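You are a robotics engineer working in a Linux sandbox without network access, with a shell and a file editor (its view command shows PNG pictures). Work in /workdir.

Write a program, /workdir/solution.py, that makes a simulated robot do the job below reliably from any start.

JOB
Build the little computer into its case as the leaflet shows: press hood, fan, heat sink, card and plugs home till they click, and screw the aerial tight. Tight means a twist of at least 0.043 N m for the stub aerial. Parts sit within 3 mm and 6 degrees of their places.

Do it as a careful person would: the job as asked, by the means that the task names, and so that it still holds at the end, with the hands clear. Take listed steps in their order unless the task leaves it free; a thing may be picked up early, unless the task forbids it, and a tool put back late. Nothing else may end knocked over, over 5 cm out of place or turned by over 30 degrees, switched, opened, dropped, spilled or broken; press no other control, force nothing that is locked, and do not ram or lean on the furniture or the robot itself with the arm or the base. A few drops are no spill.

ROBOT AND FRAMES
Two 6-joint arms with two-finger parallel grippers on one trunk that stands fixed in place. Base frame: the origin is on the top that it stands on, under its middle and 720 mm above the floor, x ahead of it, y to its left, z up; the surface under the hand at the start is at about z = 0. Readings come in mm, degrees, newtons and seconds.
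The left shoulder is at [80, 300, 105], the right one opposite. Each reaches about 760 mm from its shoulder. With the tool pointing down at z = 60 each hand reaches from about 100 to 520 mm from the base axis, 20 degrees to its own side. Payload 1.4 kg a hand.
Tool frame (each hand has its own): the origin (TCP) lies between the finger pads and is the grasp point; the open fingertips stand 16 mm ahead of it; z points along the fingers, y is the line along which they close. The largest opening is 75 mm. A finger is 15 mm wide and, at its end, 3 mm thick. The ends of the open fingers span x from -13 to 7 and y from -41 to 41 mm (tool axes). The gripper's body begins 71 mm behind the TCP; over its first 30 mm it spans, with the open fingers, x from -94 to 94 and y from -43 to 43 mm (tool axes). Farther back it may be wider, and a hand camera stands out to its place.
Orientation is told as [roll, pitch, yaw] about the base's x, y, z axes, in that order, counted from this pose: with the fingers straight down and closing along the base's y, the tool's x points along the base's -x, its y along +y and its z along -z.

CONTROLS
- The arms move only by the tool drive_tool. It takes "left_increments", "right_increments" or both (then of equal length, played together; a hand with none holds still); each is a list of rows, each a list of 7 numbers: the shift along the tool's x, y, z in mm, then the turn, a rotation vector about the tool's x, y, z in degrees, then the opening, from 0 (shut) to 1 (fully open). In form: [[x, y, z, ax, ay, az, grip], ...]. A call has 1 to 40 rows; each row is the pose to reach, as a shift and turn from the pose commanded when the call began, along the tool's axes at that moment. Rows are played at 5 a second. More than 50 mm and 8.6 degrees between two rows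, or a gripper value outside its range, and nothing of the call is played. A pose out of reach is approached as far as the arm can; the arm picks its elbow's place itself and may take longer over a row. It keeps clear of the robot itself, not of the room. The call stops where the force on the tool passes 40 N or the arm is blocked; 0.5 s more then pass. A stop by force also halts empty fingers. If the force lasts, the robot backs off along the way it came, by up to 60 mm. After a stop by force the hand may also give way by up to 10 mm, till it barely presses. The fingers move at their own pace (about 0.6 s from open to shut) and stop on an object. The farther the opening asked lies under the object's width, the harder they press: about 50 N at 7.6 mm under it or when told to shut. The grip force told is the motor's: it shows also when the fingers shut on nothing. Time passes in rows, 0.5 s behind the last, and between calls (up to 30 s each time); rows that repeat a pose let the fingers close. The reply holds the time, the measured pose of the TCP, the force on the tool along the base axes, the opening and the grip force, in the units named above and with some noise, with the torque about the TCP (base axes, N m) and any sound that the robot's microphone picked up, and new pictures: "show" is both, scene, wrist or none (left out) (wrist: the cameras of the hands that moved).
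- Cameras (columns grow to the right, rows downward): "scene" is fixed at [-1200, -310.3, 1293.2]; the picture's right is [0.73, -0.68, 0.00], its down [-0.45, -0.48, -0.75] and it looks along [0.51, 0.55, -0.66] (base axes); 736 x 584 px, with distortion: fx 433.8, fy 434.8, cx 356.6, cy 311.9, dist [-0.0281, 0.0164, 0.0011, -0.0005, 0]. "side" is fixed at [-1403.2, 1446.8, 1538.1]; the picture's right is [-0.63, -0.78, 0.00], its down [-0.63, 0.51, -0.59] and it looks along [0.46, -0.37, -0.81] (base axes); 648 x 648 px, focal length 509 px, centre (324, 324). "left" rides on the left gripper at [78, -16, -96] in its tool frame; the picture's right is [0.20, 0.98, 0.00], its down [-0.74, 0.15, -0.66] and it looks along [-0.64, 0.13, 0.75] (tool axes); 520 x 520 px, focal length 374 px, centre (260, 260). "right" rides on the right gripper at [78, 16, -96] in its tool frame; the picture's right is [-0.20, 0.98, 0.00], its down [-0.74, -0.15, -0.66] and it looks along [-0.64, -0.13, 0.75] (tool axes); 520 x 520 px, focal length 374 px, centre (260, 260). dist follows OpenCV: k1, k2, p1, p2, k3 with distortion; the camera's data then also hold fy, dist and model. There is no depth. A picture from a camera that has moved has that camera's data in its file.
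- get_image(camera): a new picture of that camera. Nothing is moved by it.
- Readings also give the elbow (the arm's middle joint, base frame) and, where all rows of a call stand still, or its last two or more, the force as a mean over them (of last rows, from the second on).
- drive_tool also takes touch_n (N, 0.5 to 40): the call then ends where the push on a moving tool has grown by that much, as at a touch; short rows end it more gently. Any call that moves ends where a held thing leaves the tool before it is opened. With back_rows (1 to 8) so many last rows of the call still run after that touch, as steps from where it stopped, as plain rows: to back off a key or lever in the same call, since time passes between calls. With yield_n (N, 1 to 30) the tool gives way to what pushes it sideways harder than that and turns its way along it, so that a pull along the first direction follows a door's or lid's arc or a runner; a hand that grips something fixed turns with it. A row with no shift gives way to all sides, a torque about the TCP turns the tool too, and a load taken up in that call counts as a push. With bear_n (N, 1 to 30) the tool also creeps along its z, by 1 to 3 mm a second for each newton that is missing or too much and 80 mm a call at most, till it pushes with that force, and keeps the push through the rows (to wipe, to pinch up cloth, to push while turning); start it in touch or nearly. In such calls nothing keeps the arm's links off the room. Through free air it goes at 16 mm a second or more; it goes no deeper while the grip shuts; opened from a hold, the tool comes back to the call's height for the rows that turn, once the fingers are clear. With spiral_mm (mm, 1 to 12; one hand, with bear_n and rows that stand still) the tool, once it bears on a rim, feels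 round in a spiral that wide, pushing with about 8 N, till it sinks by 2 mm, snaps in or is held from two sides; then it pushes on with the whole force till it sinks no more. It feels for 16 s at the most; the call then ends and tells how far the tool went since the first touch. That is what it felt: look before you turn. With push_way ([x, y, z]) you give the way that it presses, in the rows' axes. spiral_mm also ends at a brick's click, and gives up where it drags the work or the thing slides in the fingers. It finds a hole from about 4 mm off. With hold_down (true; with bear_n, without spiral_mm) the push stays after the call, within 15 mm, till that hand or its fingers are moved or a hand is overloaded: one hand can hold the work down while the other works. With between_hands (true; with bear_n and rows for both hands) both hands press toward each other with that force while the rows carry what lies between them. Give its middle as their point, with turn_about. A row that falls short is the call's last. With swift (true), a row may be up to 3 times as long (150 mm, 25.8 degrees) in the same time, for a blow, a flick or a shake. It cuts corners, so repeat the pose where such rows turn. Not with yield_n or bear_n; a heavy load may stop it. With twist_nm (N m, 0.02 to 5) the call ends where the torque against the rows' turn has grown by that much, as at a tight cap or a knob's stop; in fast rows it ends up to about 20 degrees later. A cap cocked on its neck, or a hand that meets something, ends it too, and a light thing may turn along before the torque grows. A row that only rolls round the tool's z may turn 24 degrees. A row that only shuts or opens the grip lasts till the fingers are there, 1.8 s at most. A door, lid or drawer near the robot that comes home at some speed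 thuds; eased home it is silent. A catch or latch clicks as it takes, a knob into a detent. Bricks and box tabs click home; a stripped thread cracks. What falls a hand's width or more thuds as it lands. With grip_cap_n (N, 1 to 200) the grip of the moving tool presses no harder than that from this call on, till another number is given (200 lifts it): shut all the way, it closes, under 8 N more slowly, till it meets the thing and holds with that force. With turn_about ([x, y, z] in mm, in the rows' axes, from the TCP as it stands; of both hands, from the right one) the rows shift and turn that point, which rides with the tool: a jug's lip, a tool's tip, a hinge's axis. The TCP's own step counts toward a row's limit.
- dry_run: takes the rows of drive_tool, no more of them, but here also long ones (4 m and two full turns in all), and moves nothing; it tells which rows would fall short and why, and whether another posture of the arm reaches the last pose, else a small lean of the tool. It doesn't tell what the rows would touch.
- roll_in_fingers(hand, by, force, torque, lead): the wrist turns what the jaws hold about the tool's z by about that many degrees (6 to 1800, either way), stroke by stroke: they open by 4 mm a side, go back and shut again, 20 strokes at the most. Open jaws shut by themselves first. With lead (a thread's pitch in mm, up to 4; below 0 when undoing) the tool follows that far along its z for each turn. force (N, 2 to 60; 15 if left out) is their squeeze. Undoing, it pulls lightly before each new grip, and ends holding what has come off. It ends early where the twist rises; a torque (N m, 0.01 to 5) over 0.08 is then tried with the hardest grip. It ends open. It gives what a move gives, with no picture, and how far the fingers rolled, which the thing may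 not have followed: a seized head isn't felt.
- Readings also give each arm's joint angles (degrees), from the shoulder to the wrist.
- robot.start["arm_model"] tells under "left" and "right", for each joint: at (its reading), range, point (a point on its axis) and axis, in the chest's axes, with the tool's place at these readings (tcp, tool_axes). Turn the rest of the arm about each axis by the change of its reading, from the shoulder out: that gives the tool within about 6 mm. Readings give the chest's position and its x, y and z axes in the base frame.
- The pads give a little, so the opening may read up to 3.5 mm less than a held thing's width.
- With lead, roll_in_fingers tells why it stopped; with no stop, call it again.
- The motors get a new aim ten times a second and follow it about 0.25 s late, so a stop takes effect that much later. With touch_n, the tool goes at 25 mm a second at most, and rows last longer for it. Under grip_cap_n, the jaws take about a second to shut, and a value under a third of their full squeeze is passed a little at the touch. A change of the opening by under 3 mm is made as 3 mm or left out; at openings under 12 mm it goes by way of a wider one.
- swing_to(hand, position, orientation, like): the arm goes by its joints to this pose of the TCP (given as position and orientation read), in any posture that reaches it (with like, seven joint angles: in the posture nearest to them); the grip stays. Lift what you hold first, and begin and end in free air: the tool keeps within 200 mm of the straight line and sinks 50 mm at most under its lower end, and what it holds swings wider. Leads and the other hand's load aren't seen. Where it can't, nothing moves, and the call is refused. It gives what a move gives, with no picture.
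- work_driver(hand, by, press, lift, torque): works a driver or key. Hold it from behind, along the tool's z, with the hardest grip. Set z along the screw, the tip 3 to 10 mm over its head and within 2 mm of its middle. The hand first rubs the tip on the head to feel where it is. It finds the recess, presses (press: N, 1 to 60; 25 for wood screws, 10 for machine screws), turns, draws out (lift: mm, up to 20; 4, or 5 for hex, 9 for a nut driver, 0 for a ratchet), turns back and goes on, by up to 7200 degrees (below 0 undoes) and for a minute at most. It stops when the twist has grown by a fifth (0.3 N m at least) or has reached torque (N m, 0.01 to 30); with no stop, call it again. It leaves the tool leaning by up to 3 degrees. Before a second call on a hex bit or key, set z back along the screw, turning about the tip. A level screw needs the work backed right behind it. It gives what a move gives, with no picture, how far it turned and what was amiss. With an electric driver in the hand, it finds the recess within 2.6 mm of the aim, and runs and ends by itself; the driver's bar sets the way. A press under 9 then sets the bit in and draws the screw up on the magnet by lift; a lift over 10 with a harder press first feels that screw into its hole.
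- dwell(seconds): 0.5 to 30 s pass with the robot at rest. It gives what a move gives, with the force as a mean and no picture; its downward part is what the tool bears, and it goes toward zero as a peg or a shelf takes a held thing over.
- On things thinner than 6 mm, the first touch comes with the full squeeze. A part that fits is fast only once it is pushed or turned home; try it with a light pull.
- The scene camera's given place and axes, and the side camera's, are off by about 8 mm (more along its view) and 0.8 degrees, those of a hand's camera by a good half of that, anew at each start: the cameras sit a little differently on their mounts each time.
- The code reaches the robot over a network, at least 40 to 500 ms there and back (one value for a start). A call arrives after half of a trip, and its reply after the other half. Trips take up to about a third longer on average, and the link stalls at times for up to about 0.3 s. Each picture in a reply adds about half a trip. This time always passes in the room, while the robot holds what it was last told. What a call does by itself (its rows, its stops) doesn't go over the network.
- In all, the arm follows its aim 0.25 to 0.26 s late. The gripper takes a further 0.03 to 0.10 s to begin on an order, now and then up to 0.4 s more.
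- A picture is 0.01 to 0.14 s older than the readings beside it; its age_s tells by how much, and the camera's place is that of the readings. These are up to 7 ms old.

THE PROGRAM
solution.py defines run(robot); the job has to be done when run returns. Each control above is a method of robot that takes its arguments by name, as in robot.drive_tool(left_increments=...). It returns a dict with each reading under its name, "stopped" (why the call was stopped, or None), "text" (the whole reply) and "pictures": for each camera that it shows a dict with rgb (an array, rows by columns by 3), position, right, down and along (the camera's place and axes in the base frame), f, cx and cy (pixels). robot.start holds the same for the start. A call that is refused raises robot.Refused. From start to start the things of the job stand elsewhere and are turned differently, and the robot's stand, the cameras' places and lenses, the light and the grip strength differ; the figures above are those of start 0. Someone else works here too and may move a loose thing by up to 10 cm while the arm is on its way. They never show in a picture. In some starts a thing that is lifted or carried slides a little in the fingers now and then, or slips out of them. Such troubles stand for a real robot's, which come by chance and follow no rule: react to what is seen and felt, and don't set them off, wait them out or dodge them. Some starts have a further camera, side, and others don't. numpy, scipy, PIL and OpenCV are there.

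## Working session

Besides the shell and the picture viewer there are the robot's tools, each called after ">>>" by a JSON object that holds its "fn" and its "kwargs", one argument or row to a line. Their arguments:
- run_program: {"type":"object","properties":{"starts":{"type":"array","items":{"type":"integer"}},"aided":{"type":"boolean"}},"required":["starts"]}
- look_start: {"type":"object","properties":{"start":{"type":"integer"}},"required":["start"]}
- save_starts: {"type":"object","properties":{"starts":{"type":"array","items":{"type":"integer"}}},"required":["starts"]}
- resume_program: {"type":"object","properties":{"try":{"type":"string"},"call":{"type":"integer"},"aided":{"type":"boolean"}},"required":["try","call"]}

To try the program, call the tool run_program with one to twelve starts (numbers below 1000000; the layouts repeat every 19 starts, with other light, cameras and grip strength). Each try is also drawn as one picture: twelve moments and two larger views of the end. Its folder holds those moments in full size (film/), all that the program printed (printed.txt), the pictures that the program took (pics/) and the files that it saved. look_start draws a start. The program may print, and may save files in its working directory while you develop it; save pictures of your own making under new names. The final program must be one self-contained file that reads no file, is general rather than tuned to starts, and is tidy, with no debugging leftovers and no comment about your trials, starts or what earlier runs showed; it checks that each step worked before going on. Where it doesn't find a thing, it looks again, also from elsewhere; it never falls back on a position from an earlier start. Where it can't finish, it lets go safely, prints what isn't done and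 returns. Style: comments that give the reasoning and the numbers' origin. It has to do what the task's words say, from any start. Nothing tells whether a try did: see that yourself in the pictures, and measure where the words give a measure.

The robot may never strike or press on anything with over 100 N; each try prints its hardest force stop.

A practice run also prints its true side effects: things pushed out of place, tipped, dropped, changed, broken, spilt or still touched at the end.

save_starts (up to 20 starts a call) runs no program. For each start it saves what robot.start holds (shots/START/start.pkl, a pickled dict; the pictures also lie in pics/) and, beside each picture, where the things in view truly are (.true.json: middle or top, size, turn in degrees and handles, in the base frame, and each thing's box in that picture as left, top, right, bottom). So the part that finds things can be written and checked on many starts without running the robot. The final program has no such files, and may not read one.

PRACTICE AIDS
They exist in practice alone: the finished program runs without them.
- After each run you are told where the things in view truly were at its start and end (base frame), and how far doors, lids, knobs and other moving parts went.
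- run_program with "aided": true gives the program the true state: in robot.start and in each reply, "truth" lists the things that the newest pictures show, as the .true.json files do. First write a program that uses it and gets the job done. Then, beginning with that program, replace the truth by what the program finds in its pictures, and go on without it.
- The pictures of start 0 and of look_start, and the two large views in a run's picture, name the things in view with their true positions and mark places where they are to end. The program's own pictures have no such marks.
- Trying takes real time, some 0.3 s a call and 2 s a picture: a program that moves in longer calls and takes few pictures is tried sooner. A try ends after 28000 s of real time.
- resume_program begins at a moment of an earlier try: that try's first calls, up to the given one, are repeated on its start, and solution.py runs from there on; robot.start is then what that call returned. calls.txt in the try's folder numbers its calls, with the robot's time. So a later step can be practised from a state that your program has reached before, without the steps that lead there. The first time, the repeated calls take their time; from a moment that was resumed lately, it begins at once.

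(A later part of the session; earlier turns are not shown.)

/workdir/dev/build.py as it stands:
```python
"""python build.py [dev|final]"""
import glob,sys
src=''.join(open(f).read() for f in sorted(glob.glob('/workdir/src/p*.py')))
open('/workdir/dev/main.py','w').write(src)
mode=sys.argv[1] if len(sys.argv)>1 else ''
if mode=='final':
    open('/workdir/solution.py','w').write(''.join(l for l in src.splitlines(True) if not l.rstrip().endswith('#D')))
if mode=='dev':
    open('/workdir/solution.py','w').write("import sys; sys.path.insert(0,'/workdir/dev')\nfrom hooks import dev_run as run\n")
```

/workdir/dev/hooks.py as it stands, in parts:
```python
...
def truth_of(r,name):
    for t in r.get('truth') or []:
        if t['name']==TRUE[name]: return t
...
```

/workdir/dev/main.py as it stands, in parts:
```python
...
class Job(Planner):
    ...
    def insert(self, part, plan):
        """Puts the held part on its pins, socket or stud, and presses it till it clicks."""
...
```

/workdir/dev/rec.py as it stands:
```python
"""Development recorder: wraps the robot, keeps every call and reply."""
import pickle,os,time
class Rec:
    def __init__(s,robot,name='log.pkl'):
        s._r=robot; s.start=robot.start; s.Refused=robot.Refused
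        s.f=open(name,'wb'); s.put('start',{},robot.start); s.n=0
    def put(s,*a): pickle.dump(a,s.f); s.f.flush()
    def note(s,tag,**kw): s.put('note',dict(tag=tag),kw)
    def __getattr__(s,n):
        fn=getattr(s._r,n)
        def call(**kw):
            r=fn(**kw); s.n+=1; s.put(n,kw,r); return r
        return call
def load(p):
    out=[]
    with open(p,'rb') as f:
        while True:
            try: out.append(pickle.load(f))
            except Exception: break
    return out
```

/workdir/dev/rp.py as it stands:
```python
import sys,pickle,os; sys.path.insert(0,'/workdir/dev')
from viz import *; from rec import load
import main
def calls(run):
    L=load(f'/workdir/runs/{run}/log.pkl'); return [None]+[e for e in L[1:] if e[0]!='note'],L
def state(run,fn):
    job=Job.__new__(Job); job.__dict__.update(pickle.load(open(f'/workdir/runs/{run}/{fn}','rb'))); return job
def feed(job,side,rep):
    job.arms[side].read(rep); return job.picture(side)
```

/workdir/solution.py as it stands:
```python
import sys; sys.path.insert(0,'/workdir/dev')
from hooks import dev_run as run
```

```bash
cd /workdir; python - <<'E'
import sys,glob; sys.path.insert(0,'dev')
from rp import *
from hooks import truth_of
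C,L=calls('028_start219')
for i,e in enumerate(C):
    if e and 'heard' in e[2].get('text',''): print(i,e[0],e[2].get('time_s'),[l for l in e[2]['text'].split('\n') if 'heard' in l])
for i,e in enumerate(C):
    if e and 430<(e[2].get('time_s') or 0)<461: print(i,e[0],e[2]['time_s'],e[2]['left_ft_force'],e[2]['left_position'],truth_of(e[2],'hood'),(truth_of(e[2],'base') or {}).get('centre'))
E
grep -h heard runs/02[578]_*/verbose.txt | sed 's/.*\(heard[^]]*\).*/\1/' | sed 's/[0-9.]\+/N/g' | sort | uniq -c
```

```text
141 drive_tool 194.8 ['heard: snap']
379 drive_tool 377.5 ['heard: snap']
424 drive_tool 431.1 [-1.0, 2.4, 2.6] [245.1, 3.2, 59.6] {'name': 'case hood', 'centre': [251.0, 11.0, 39.0], 'size': [118.0, 59.0, 44.0], 'yaw': 171.0, 'tilt': 0, 'foot_top_z': [17.0, 61.0]} [251.0, 11.0, 12.0]
426 drive_tool 433.9 [-0.6, 0.7, -2.5] [244.5, 5.1, 73.7] {'name': 'case hood', 'centre': [251.0, 12.0, 52.0], 'size': [118.0, 59.0, 44.0], 'yaw': 171.0, 'tilt': 1, 'foot_top_z': [29.0, 74.0]} [251.0, 11.0, 12.0]
429 drive_tool 437.0 [1.7, 0.0, 1.6] [245.7, 5.7, 66.0] {'name': 'case hood', 'centre': [252.0, 13.0, 45.0], 'size': [118.0, 59.0, 44.0], 'yaw': 171.0, 'tilt': 1, 'foot_top_z': [22.0, 68.0]} [251.0, 11.0, 12.0]
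432 drive_tool 440.2 [-0.1, 0.5, 1.1] [245.6, 3.4, 66.9] {'name': 'case hood', 'centre': [252.0, 11.0, 46.0], 'size': [118.0, 59.0, 44.0], 'yaw': 171.0, 'tilt': 1, 'foot_top_z': [23.0, 68.0]} [251.0, 11.0, 12.0]
434 drive_tool 443.0 [0.1, 2.2, 3.1] [244.8, 3.9, 54.4] {'name': 'case hood', 'centre': [251.0, 11.0, 34.0], 'size': [118.0, 59.0, 44.0], 'yaw': 171.0, 'tilt': 1, 'foot_top_z': [11.0, 57.0]} [251.0, 11.0, 12.0]
436 drive_tool 445.4 [3.3, -4.1, 5.9] [245.4, 4.3, 54.5] {'name': 'case hood', 'centre': [251.0, 11.0, 33.0], 'size': [118.0, 59.0, 44.0], 'yaw': 171.0, 'tilt': 0, 'foot_top_z': [11.0, 56.0]} [251.0, 11.0, 12.0]
438 drive_tool 448.0 [-0.3, 0.2, 21.6] [245.0, 4.6, 51.1] {'name': 'case hood', 'centre': [251.0, 11.0, 33.0], 'size': [118.0, 59.0, 44.0], 'yaw': 171.0, 'tilt': 0, 'foot_top_z': [11.0, 55.0]} [251.0, 11.0, 12.0]
440 drive_tool 450.4 [-0.7, 0.4, 27.2] [243.8, 6.2, 46.8] {'name': 'case hood', 'centre': [251.0, 11.0, 32.0], 'size': [118.0, 59.0, 44.0], 'yaw': 171.0, 'tilt': 0, 'foot_top_z': [10.0, 54.0]} [251.0, 11.0, 12.0]
442 drive_tool 452.8 [-2.0, 1.0, 32.3] [243.3, 6.3, 44.4] {'name': 'case hood', 'centre': [251.0, 11.0, 32.0], 'size': [118.0, 59.0, 44.0], 'yaw': 171.0, 'tilt': 0, 'foot_top_z': [10.0, 54.0]} [251.0, 11.0, 12.0]
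444 drive_tool 454.6 [1.9, -0.3, 5.8] [244.3, 3.7, 52.8] {'name': 'case hood', 'centre': [251.0, 11.0, 32.0], 'size': [118.0, 59.0, 44.0], 'yaw': 171.0, 'tilt': 0, 'foot_top_z': [10.0, 54.0]} [251.0, 11.0, 12.0]
446 drive_tool 457.3 [-1.9, 3.0, -11.0] [245.3, 6.3, 62.4] {'name': 'case hood', 'centre': [253.0, 13.0, 40.0], 'size': [118.0, 59.0, 44.0], 'yaw': 171.0, 'tilt': 1, 'foot_top_z': [17.0, 62.0]} [253.0, 13.0, 19.0]
449 drive_tool 460.7 [0.5, -0.2, -8.0] [246.3, 6.9, 60.4] {'name': 'case hood', 'centre': [254.0, 14.0, 39.0], 'size': [118.0, 59.0, 44.0], 'yaw': 171.0, 'tilt': 1, 'foot_top_z': [16.0, 62.0]} [254.0, 14.0, 18.0]
    172 heard: snap'
```

```bash
cd /workdir/runs/028_start212; ls film; grep -v '^   see\|^   sight' verbose.txt | head -40 | cut -c1-150 | tail -12; grep 'sight heat' verbose.txt | head -12; python - <<'E'
import cv2,glob
f=sorted(glob.glob('film/*'))
for x in f[-3:]: print(x,cv2.imread(x).shape)
E
```

```text
00_0s.png
01_53s.png
02_99s.png
03_154s.png
04_243s.png
05_375s.png
06_525s.png
07_731s.png
08_907s.png
09_1119s.png
10_1313s.png
11_1611s.png
Trouble with the heat sink: the heat sink is nowhere to be seen.
Trouble with the heat sink: the heat sink is nowhere to be seen.
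Trouble with the heat sink: the heat sink is nowhere to be seen.
Trouble with the heat sink: the heat sink is nowhere to be seen.
Trouble with the heat sink: the heat sink is nowhere to be seen.
Trouble with the heat sink: the heat sink is nowhere to be seen.
Trouble with the heat sink: the heat sink is nowhere to be seen.
Trouble with the heat sink: the heat sink is nowhere to be seen.
Trouble with the heat sink: the heat sink is nowhere to be seen.
Giving up: the heat sink has failed ten times.
Not done: the heat sink is not in its place; the card is not in its place; the hood is not in its place; the fan is not in its place; the aerial is no
END 1050 1610.3 243.047856455
   sight heat sink 0.74 0.25 [ 188. -146.    1.]
   sight heat sink 0.71 0.17 [ 177. -151.    0.]
   sight heat sink 0.54 0.16 [357. 484.  -1.]
   sight heat sink 0.71 0.15 [291. 487.  -0.]
   sight heat sink 0.83 0.00 [278. 193. 386.]
   sight heat sink 0.54 0.09 [241. 324.  -0.]
   sight heat sink 0.82 0.00 [107. -55. 388.]
   sight heat sink 0.82 0.00 [212. -85. 394.]
   sight heat sink 0.90 0.48 [ 130. -243.    0.]
   sight heat sink 0.91 0.54 [ 130. -242.    1.]
   sight heat sink 0.91 0.49 [ 131. -242.    0.]
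   sight heat sink 0.79 0.00 [ 283. -195.  393.]
film/09_1119s.png (400, 640, 3)
film/10_1313s.png (400, 640, 3)
film/11_1611s.png (400, 640, 3)
```

View /workdir/runs/028_start212/film.png

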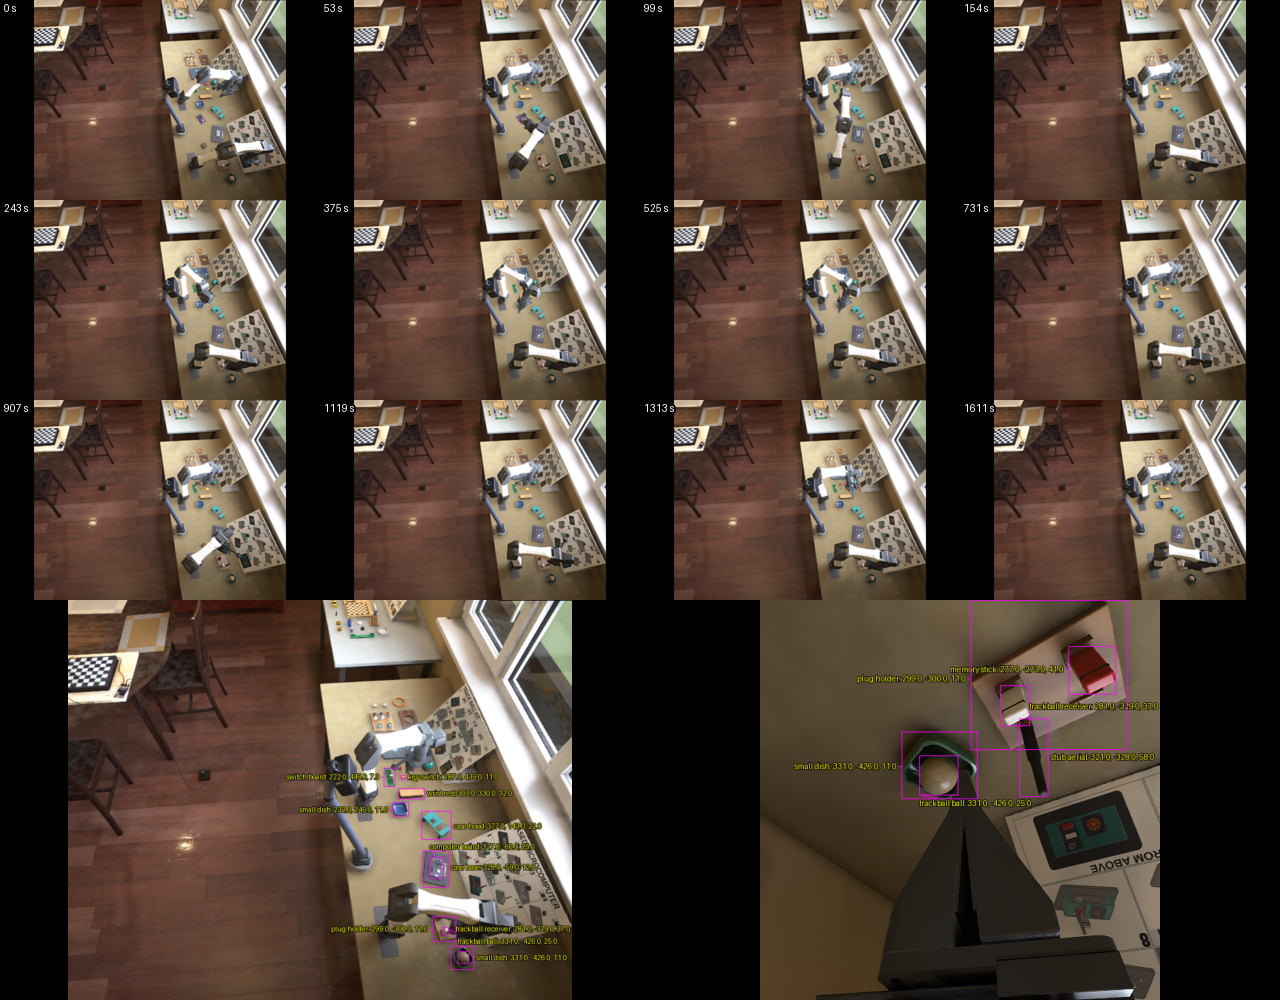

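```bash
cd /workdir; wc -l src/*.py; cat build.py
```

```text
   101 src/p0_head.py
   229 src/p1_shapes.py
   196 src/p2_vision.py
   323 src/p3_arm.py
   306 src/p4_cell.py
   179 src/p5_find.py
   175 src/p6_plan.py
   411 src/p7_job.py
  1920 total
Run 016: built-in spiral (3 mm, 8 N) does not move the part at all (friction). Misses land flat: fan 5.0, card 5.1, aerial ~6.2, plugs ~10. Radial drift in straight descents = J3/J4 out of step + slip after contact -> final descent by shoulder (J2) alone.
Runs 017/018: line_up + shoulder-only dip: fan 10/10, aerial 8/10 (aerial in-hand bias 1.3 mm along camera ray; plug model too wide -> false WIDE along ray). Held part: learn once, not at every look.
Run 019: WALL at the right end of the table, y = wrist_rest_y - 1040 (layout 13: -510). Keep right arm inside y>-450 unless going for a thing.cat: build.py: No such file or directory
```

```bash
cd /workdir; cat src/p0_head.py src/p1_shapes.py
```

```text
"""Build the little computer into its case, in the leaflet's order.

The arms' readings are off by millimetres and degrees, far more than the parts' chamfers allow.
So everything is done by sight: edge models of the parts are fitted to the hand cameras' pictures,
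and one Kalman filter turns these fits into the places of the parts and the errors of the arms.
A part is lined up over its place in one picture with that place, pressed home, and looked at again.
Lengths are in mm and angles in degrees throughout.
"""
import functools
import itertools
from dataclasses import dataclass

import cv2
import numpy as np
from scipy.optimize import nnls

cv2.setNumThreads(1)


class Trouble(Exception):
    """A step that did not work; the message says what was seen or felt."""


class Slid(Trouble):
    """A part has turned in the fingers, so the plan for it no longer holds."""


class Missing(Trouble):
    """A thing is not where it was, and has to be looked for."""


# ---------------------------------------------------------------------------------------------
# Rigid motions, as 4 x 4 matrices. A small one is also a 6-vector: shift, then rotation vector.

def pose(shift=(0, 0, 0), turn=(0, 0, 0)):
    m = np.eye(4)
    m[:3, :3] = cv2.Rodrigues(np.radians(np.array(turn, float)))[0]
    m[:3, 3] = shift
    return m


def frame(axes, origin):
    """A pose from axes (as columns) that were told with rounding."""
    u, _, v = np.linalg.svd(axes)
    m = pose(origin)
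    m[:3, :3] = u @ v
    return m


def flat(x=0.0, y=0.0, z=0.0, yaw=0.0):
    return pose((x, y, z), (0, 0, yaw))


def inv(m):
    out = np.eye(4)
    out[:3, :3] = m[:3, :3].T
    out[:3, 3] = -m[:3, :3].T @ m[:3, 3]
    return out


def step(d):
    return pose(d[:3], d[3:])


def diff(a, b):
    """The 6-vector d, in the axes of a, with a @ step(d) = b."""
    m = inv(a) @ b
    return np.concatenate([m[:3, 3], np.degrees(cv2.Rodrigues(m[:3, :3])[0].ravel())])


def adjoint(m):
    """Carries a small motion from the frame m into the frame that m is given in."""
    out = np.zeros((6, 6))
    out[:3, :3] = out[3:, 3:] = m[:3, :3]
    out[:3, 3:] = np.radians(np.cross(m[:3, 3], m[:3, :3].T).T)
    return out


def carry(m, points):
    return points @ m[:3, :3].T + m[:3, 3]


def norm(v):
    return np.linalg.norm(v, axis=-1)


def unit(v):
    return v / np.maximum(norm(v), 1e-12)[..., None]


def wrap(angle):
    return (angle + 180) % 360 - 180


def raised(tool, rise, slant=False):
    """The tool so much higher: straight over where it is, or with slant back along its fingers."""
    return pose(rise * tool[:3, 2] / min(tool[2, 2], -0.5) if slant else (0, 0, rise)) @ tool


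DOWN = pose(turn=(0, 180, 0))  # the tool at roll, pitch and yaw 0
WIDEST = 75.0  # the opening at grip 1


# ---------------------------------------------------------------------------------------------
# Shapes: edges to look for, and convex solids that hide edges and stand in the hand's way.

CORNERS = ((1, 1), (-1, 1), (-1, -1), (1, -1))


def oblong(width, depth, radius=0.0):
    """A rectangle's outline, anticlockwise, with rounded corners if there is a radius."""
    if not radius:
        return np.multiply(CORNERS, (width / 2, depth / 2))
    arcs = np.pi / 2 * (np.arange(4)[:, None] + np.linspace(0, 1, 4))
    centres = oblong(width - 2 * radius, depth - 2 * radius)[:, None]
    return (centres + radius * np.stack([np.cos(arcs), np.sin(arcs)], -1)).reshape(-1, 2)


def circle(diameter, sides=16, turn=0.0):
    angles = np.radians(turn + 360 * np.arange(sides) / sides)
    return diameter / 2 * np.c_[np.cos(angles), np.sin(angles)]


def level(outline, at, z):
    return np.c_[outline + at, np.full(len(outline), z)]


class Shape:
    def __init__(self):
        self.edges, self.solids = [], []

    def edge(self, start, end, face, other_face, weight=1.0):
        columns = np.broadcast_arrays(*map(np.atleast_2d, (start, end, face, other_face)))
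        self.edges.append(np.c_[np.hstack(columns), np.full(len(columns[0]), weight)])

    def hull(self, rings, foot=True, solid=True, edges=True, hollow=False, weight=1.0):
        """A convex body through a stack of rings, or with hollow a hole of that form."""
        after = [np.roll(ring, -1, 0) for ring in rings]
        sides = [unit(np.cross(after[i + 1] - rings[i], rings[i + 1] - after[i])) for i in range(len(rings) - 1)]
        bottom, top = (unit(np.cross(rings[i], after[i]).sum(0)) for i in (0, -1))
        faces = [-bottom] + [-side if hollow else side for side in sides] + [top]
        if edges:
            for i in range(0 if foot else 1, len(rings)):
                self.edge(rings[i], after[i], faces[i], faces[i + 1], weight)
        if edges and not hollow:
            for low, high, side in zip(rings, rings[1:], sides):
                self.edge(low, high, side, np.roll(side, 1, 0), weight)
        if solid and not hollow:
            points, normals = np.concatenate(rings), np.concatenate(sides + [[-bottom, top]])
            middle = (points.max(0) + points.min(0)) / 2
            self.solids.append((normals, (points @ normals.T).max(0), middle, norm(points - middle).max()))
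        return self

    def loft(self, at, levels, **how):
        return self.hull([level(outline, at, z) for z, outline in levels], **how)

    def prism(self, at, outline, low, high, **how):
        return self.loft(at, [(low, outline), (high, outline)], **how)

    def turned(self, at, profile, **how):
        return self.loft(at, [(z, circle(diameter)) for z, diameter in profile], **how)

    def mark(self, at, outline, z, weight=1.0):
        """An outline that shows on a level face: print, or the mouth of a hole."""
        ring = level(outline, at, z)
        self.edge(ring, np.roll(ring, -1, 0), (0, 0, 1), (0, 0, 0), weight)
        return self

    def done(self, spacing=1.0):
        """Cuts the edges into samples."""
        edges = np.concatenate(self.edges)
        lengths = norm(edges[:, 3:6] - edges[:, :3])
        counts = np.maximum(np.round(lengths / spacing), 1).astype(int)
        part = np.concatenate([(np.arange(n) + 0.5) / n for n in counts])
        start, end, self.face, self.other_face, weight = np.split(np.repeat(edges, counts, 0), [3, 6, 9, 12], 1)
        self.points, self.way = start + (end - start) * part[:, None], unit(end - start)
        self.length, self.weight = np.repeat(lengths / counts, counts), weight[:, 0]
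        # A crease of 45 degrees or more shows by itself, a softer one only on the outline.
        self.sharp = (self.face * self.other_face).sum(1) < 0.72
        self.low, self.high = self.points.min(0), self.points.max(0)
        self.middle, self.radius = (self.low + self.high) / 2, norm(self.high - self.low) / 2
        # One sample for each 4 mm cube is enough to tell how near two shapes come.
        self.sparse = self.points[np.unique(np.round(self.points / 4), axis=0, return_index=True)[1]]
        return self

    def hides(self, eye, points, grow=-0.08):
        """Which of the points lie behind or inside a solid, seen from the eye."""
        hidden = np.zeros(len(points), bool)
        rays = points - eye
        ranges = norm(rays)
        for normals, offsets, middle, radius in self.solids:
            along = rays @ (middle - eye) / ranges
            near = ((middle - eye) ** 2).sum() - along ** 2 < (radius + 1 + grow) ** 2
            k = np.flatnonzero(near & ~hidden & (along - radius < ranges))
            if len(k):
                rate = rays[k] @ normals.T + 1e-12
                cut = (offsets + grow - normals @ eye) / rate
                hidden[k] = np.where(rate < 0, cut, 0).max(1) < np.minimum(np.where(rate > 0, cut, 1).min(1), 1)
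        return hidden

    def distance(self, points, most):
        """How near the points come to a solid (never too much), counted up to most."""
        for normals, offsets, middle, radius in self.solids:
            near = points[norm(points - middle) < radius + most]
            if len(near):
                most = min(most, (near @ normals.T - offsets).max(1).min())
        return most


def gap(a, at_a, b, at_b, most):
    """The room between two placed shapes, counted up to most."""
    b_in_a = inv(at_a) @ at_b
    if norm(carry(b_in_a, b.middle) - a.middle) > a.radius + b.radius + most:
        return most
    return b.distance(carry(inv(b_in_a), a.sparse), a.distance(carry(b_in_a, b.sparse), most))


# The sizes below were measured in close pictures from several sides, to about 0.1 mm. Each part's
# origin is under its middle; put together, all have the base's axes, with its FRONT mark at -y.

def base_shape():
    s = Shape().prism((0, 0), oblong(149.1, 99.6, 7.4), 2.7, 10)
    s.prism((3.4, 0), oblong(57, 30), 10, 15.9, foot=False)
    for a, b in CORNERS:
        s.turned((39 * a, 23.5 * b), [(10, 7.8), (15.9, 7.8)])
        s.turned((39 * a, 23.5 * b), [(15.9, 3.9), (21.2, 3.9), (23, 1.7)], foot=False)
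    for a in (1, -1):
        s.turned((53 * a, 16 * a), [(10, 6), (15.6, 6), (19, 2.6)])
        s.mark((26.3 * a, 0), np.array([[0, -45.7], [4, -35], [-4, -35]]), 10, weight=2)
    return s.done()


def board_shape():
    s = Shape().prism((0, 0), oblong(88, 56, 2.1), 0, 1.9)
    for a, b in CORNERS:
        s.mark((39 * a, 23.5 * b), circle(5), 1.9)
    s.loft((-18, -8), [(1.9, oblong(13.8, 13.8)), (4.8, oblong(13.8, 13.8)), (6, oblong(12.2, 12.2))])
    s.loft((-14, 19), [(1.9, oblong(27.9, 3.3)), (7, oblong(27.9, 3.3)), (8, oblong(27, 1.6))])
    for y in (0, -17):
        s.prism((22.05, y), oblong(16, 8.7), 1.9, 15.3)
    s.prism((26, 18), circle(8.8, 6, 30), 1.9, 8.7)
    s.turned((26, 18), [(8.7, 5), (15.2, 5), (16.9, 3.1)], foot=False)
    s.turned((3.1, -20.9), [(1.9, 5.8), (9.6, 5.8)])
    s.prism((-39.9, 0), oblong(7.7, 9.8), 1.9, 5.4)
    s.prism((3.9, -2.1), oblong(8.2, 11.8), 1.9, 3.2, foot=False)
    return s.done()


def sink_shape():
    """A plate with 25 fins; the inner ones stand in each other's shade, and show only their tops."""
    s = Shape().prism((0, 0), oblong(22, 22), 0, 6, weight=0).mark((0, 0), oblong(22, 22), 0)
    for at in itertools.product(4.8 * np.arange(-2, 3), repeat=2):
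        s.prism(at, oblong(3, 3), 6, 18, foot=False, edges=max(np.abs(at)) > 9, weight=0.5).mark(at, oblong(3, 3), 18, 0.5)
    return s.done()


def card_shape():
    s = Shape().prism((0, 0), oblong(33, 7.9), 0, 8).prism((0, 0), oblong(33, 2), 8, 24.8)
    for x in (-8.1, 8.1):
        s.prism((x, 0), oblong(9.9, 4.7), 11.9, 20.8)
    return s.done(0.7)


def hood_shape():
    s = Shape().prism((0, 0), oblong(117.7, 58.7, 3), 35.2, 37.8, solid=False)
    s.prism((24, 0), oblong(28, 51), 35.2, 37.8, hollow=True)
    for at, size in (((-24, 0), (68, 58.7)), ((48, 0), (20, 58.7)), ((24, 27.4), (30, 3.8)), ((24, -27.4), (30, 3.8))):
        s.prism(at, oblong(*size), 35.2, 37.8, edges=False)  # the roof round the window
    s.mark((-18, -8), circle(25, 32), 37.8)
    for a, b in CORNERS:
        s.turned((-18 + 13 * a, -8 + 13 * b), [(37.8, 2.9), (43, 2.9), (43.8, 1.4)])
    for a in (1, -1):
        s.prism((57.2 * a, 0), oblong(3.6, 58.2), 9.5, 35.2, foot=False)
        s.prism((53.1 * a, 0), oblong(12, 58.5), 0, 9.5)
    return s.done()


def fan_shape():
    s = Shape().prism((0, 0), oblong(34, 34, 2), 0, 14.9, solid=False)
    s.prism((0, 0), oblong(34, 34, 2), 0, 13.4, edges=False)
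    for a, b in CORNERS:
        s.mark((13 * a, 13 * b), circle(3.8), 14.9)
    return s.mark((0, 0), circle(21.5, 32), 14.9).mark((0, 0), circle(9.9, 24), 13.5).done()


def aerial_shape():
    s = Shape().turned((0, 0), [(0, 10.6), (8, 10.6)])
    for profile in ([(8, 10.8), (50.6, 10.8)], [(50.6, 10.8), (57, 7.8)], [(57, 7.8), (90, 6.3), (92, 4.4)]):
        s.turned((0, 0), profile, foot=False)
    return s.done()


def plug_shape(height):
    """A metal end, a body with edges rounded by 2 mm, and a dark band that stands a little proud."""
    arc = [(2 * np.sin(a), oblong(14 + 4 * np.cos(a), 4.35 + 4 * np.cos(a), 2 * np.cos(a) + 0.05)) for a in np.radians([0, 30, 60, 90])]
    s = Shape().prism((0, 0), oblong(12, 4.5), 0, 10.6, weight=0.5)
    s.loft((0, 0), [(12.5 - z, outline) for z, outline in arc[::-1]] + [(height - 2 + z, outline) for z, outline in arc])
    return s.prism((0, 0), oblong(18.4, 8.75, 2), height - 11.2, height - 9.6, solid=False, weight=0.6).done()


def holder_shape():
    s = Shape().prism((0, 0), oblong(110, 80), 0, 11.8)
    for x in (-28, 28):
        s.prism((x, -20), oblong(21.7, 14.3), 11.8, 22)
    return s.done()


@functools.lru_cache(40)
def hand_shape(opening):
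    """The fingers at this opening, with their carriages and the gripper's body behind them."""
    def section(z, side):
        back = (16 - z) / 72
        inner, outer = 3.6 * back - 0.35, np.interp(-z, [-16, 11, 56], [2.84, 7.3, 25.3])
        front, rear = 4.8 + 1.24 * back, -7.8 - 62.6 * back
        ring = np.array([[front, inner, z], [front, outer, z], [rear, inner + 2, z], [rear, inner, z]])
        ring[:, 1] = side * (ring[:, 1] + opening / 2)
        return ring[::side]

    s = Shape()
    for side in (1, -1):
        s.hull([section(-11, side), section(16, side)], foot=False)
        s.hull([section(-56, side), section(-11, side)], edges=False)
        low, high = section(-50, side), section(-11, side)
        faces = unit(np.cross(np.roll(high, -1, 0) - low, high - np.roll(low, -1, 0)))
        s.edge(low, high, faces, np.roll(faces, 1, 0))
    # Weight 0: these only hide things and take up room. The body's size is the data sheet's.
    s.prism((-39, 0), oblong(110, opening + 76), -75, -54, weight=0)
    s.prism((-39, 0), oblong(110, 100), -190, -75, weight=0)
    s.prism((78, 0), oblong(40, 70), -125, -73, solid=False, weight=0)
    return s.done(1.5)
```

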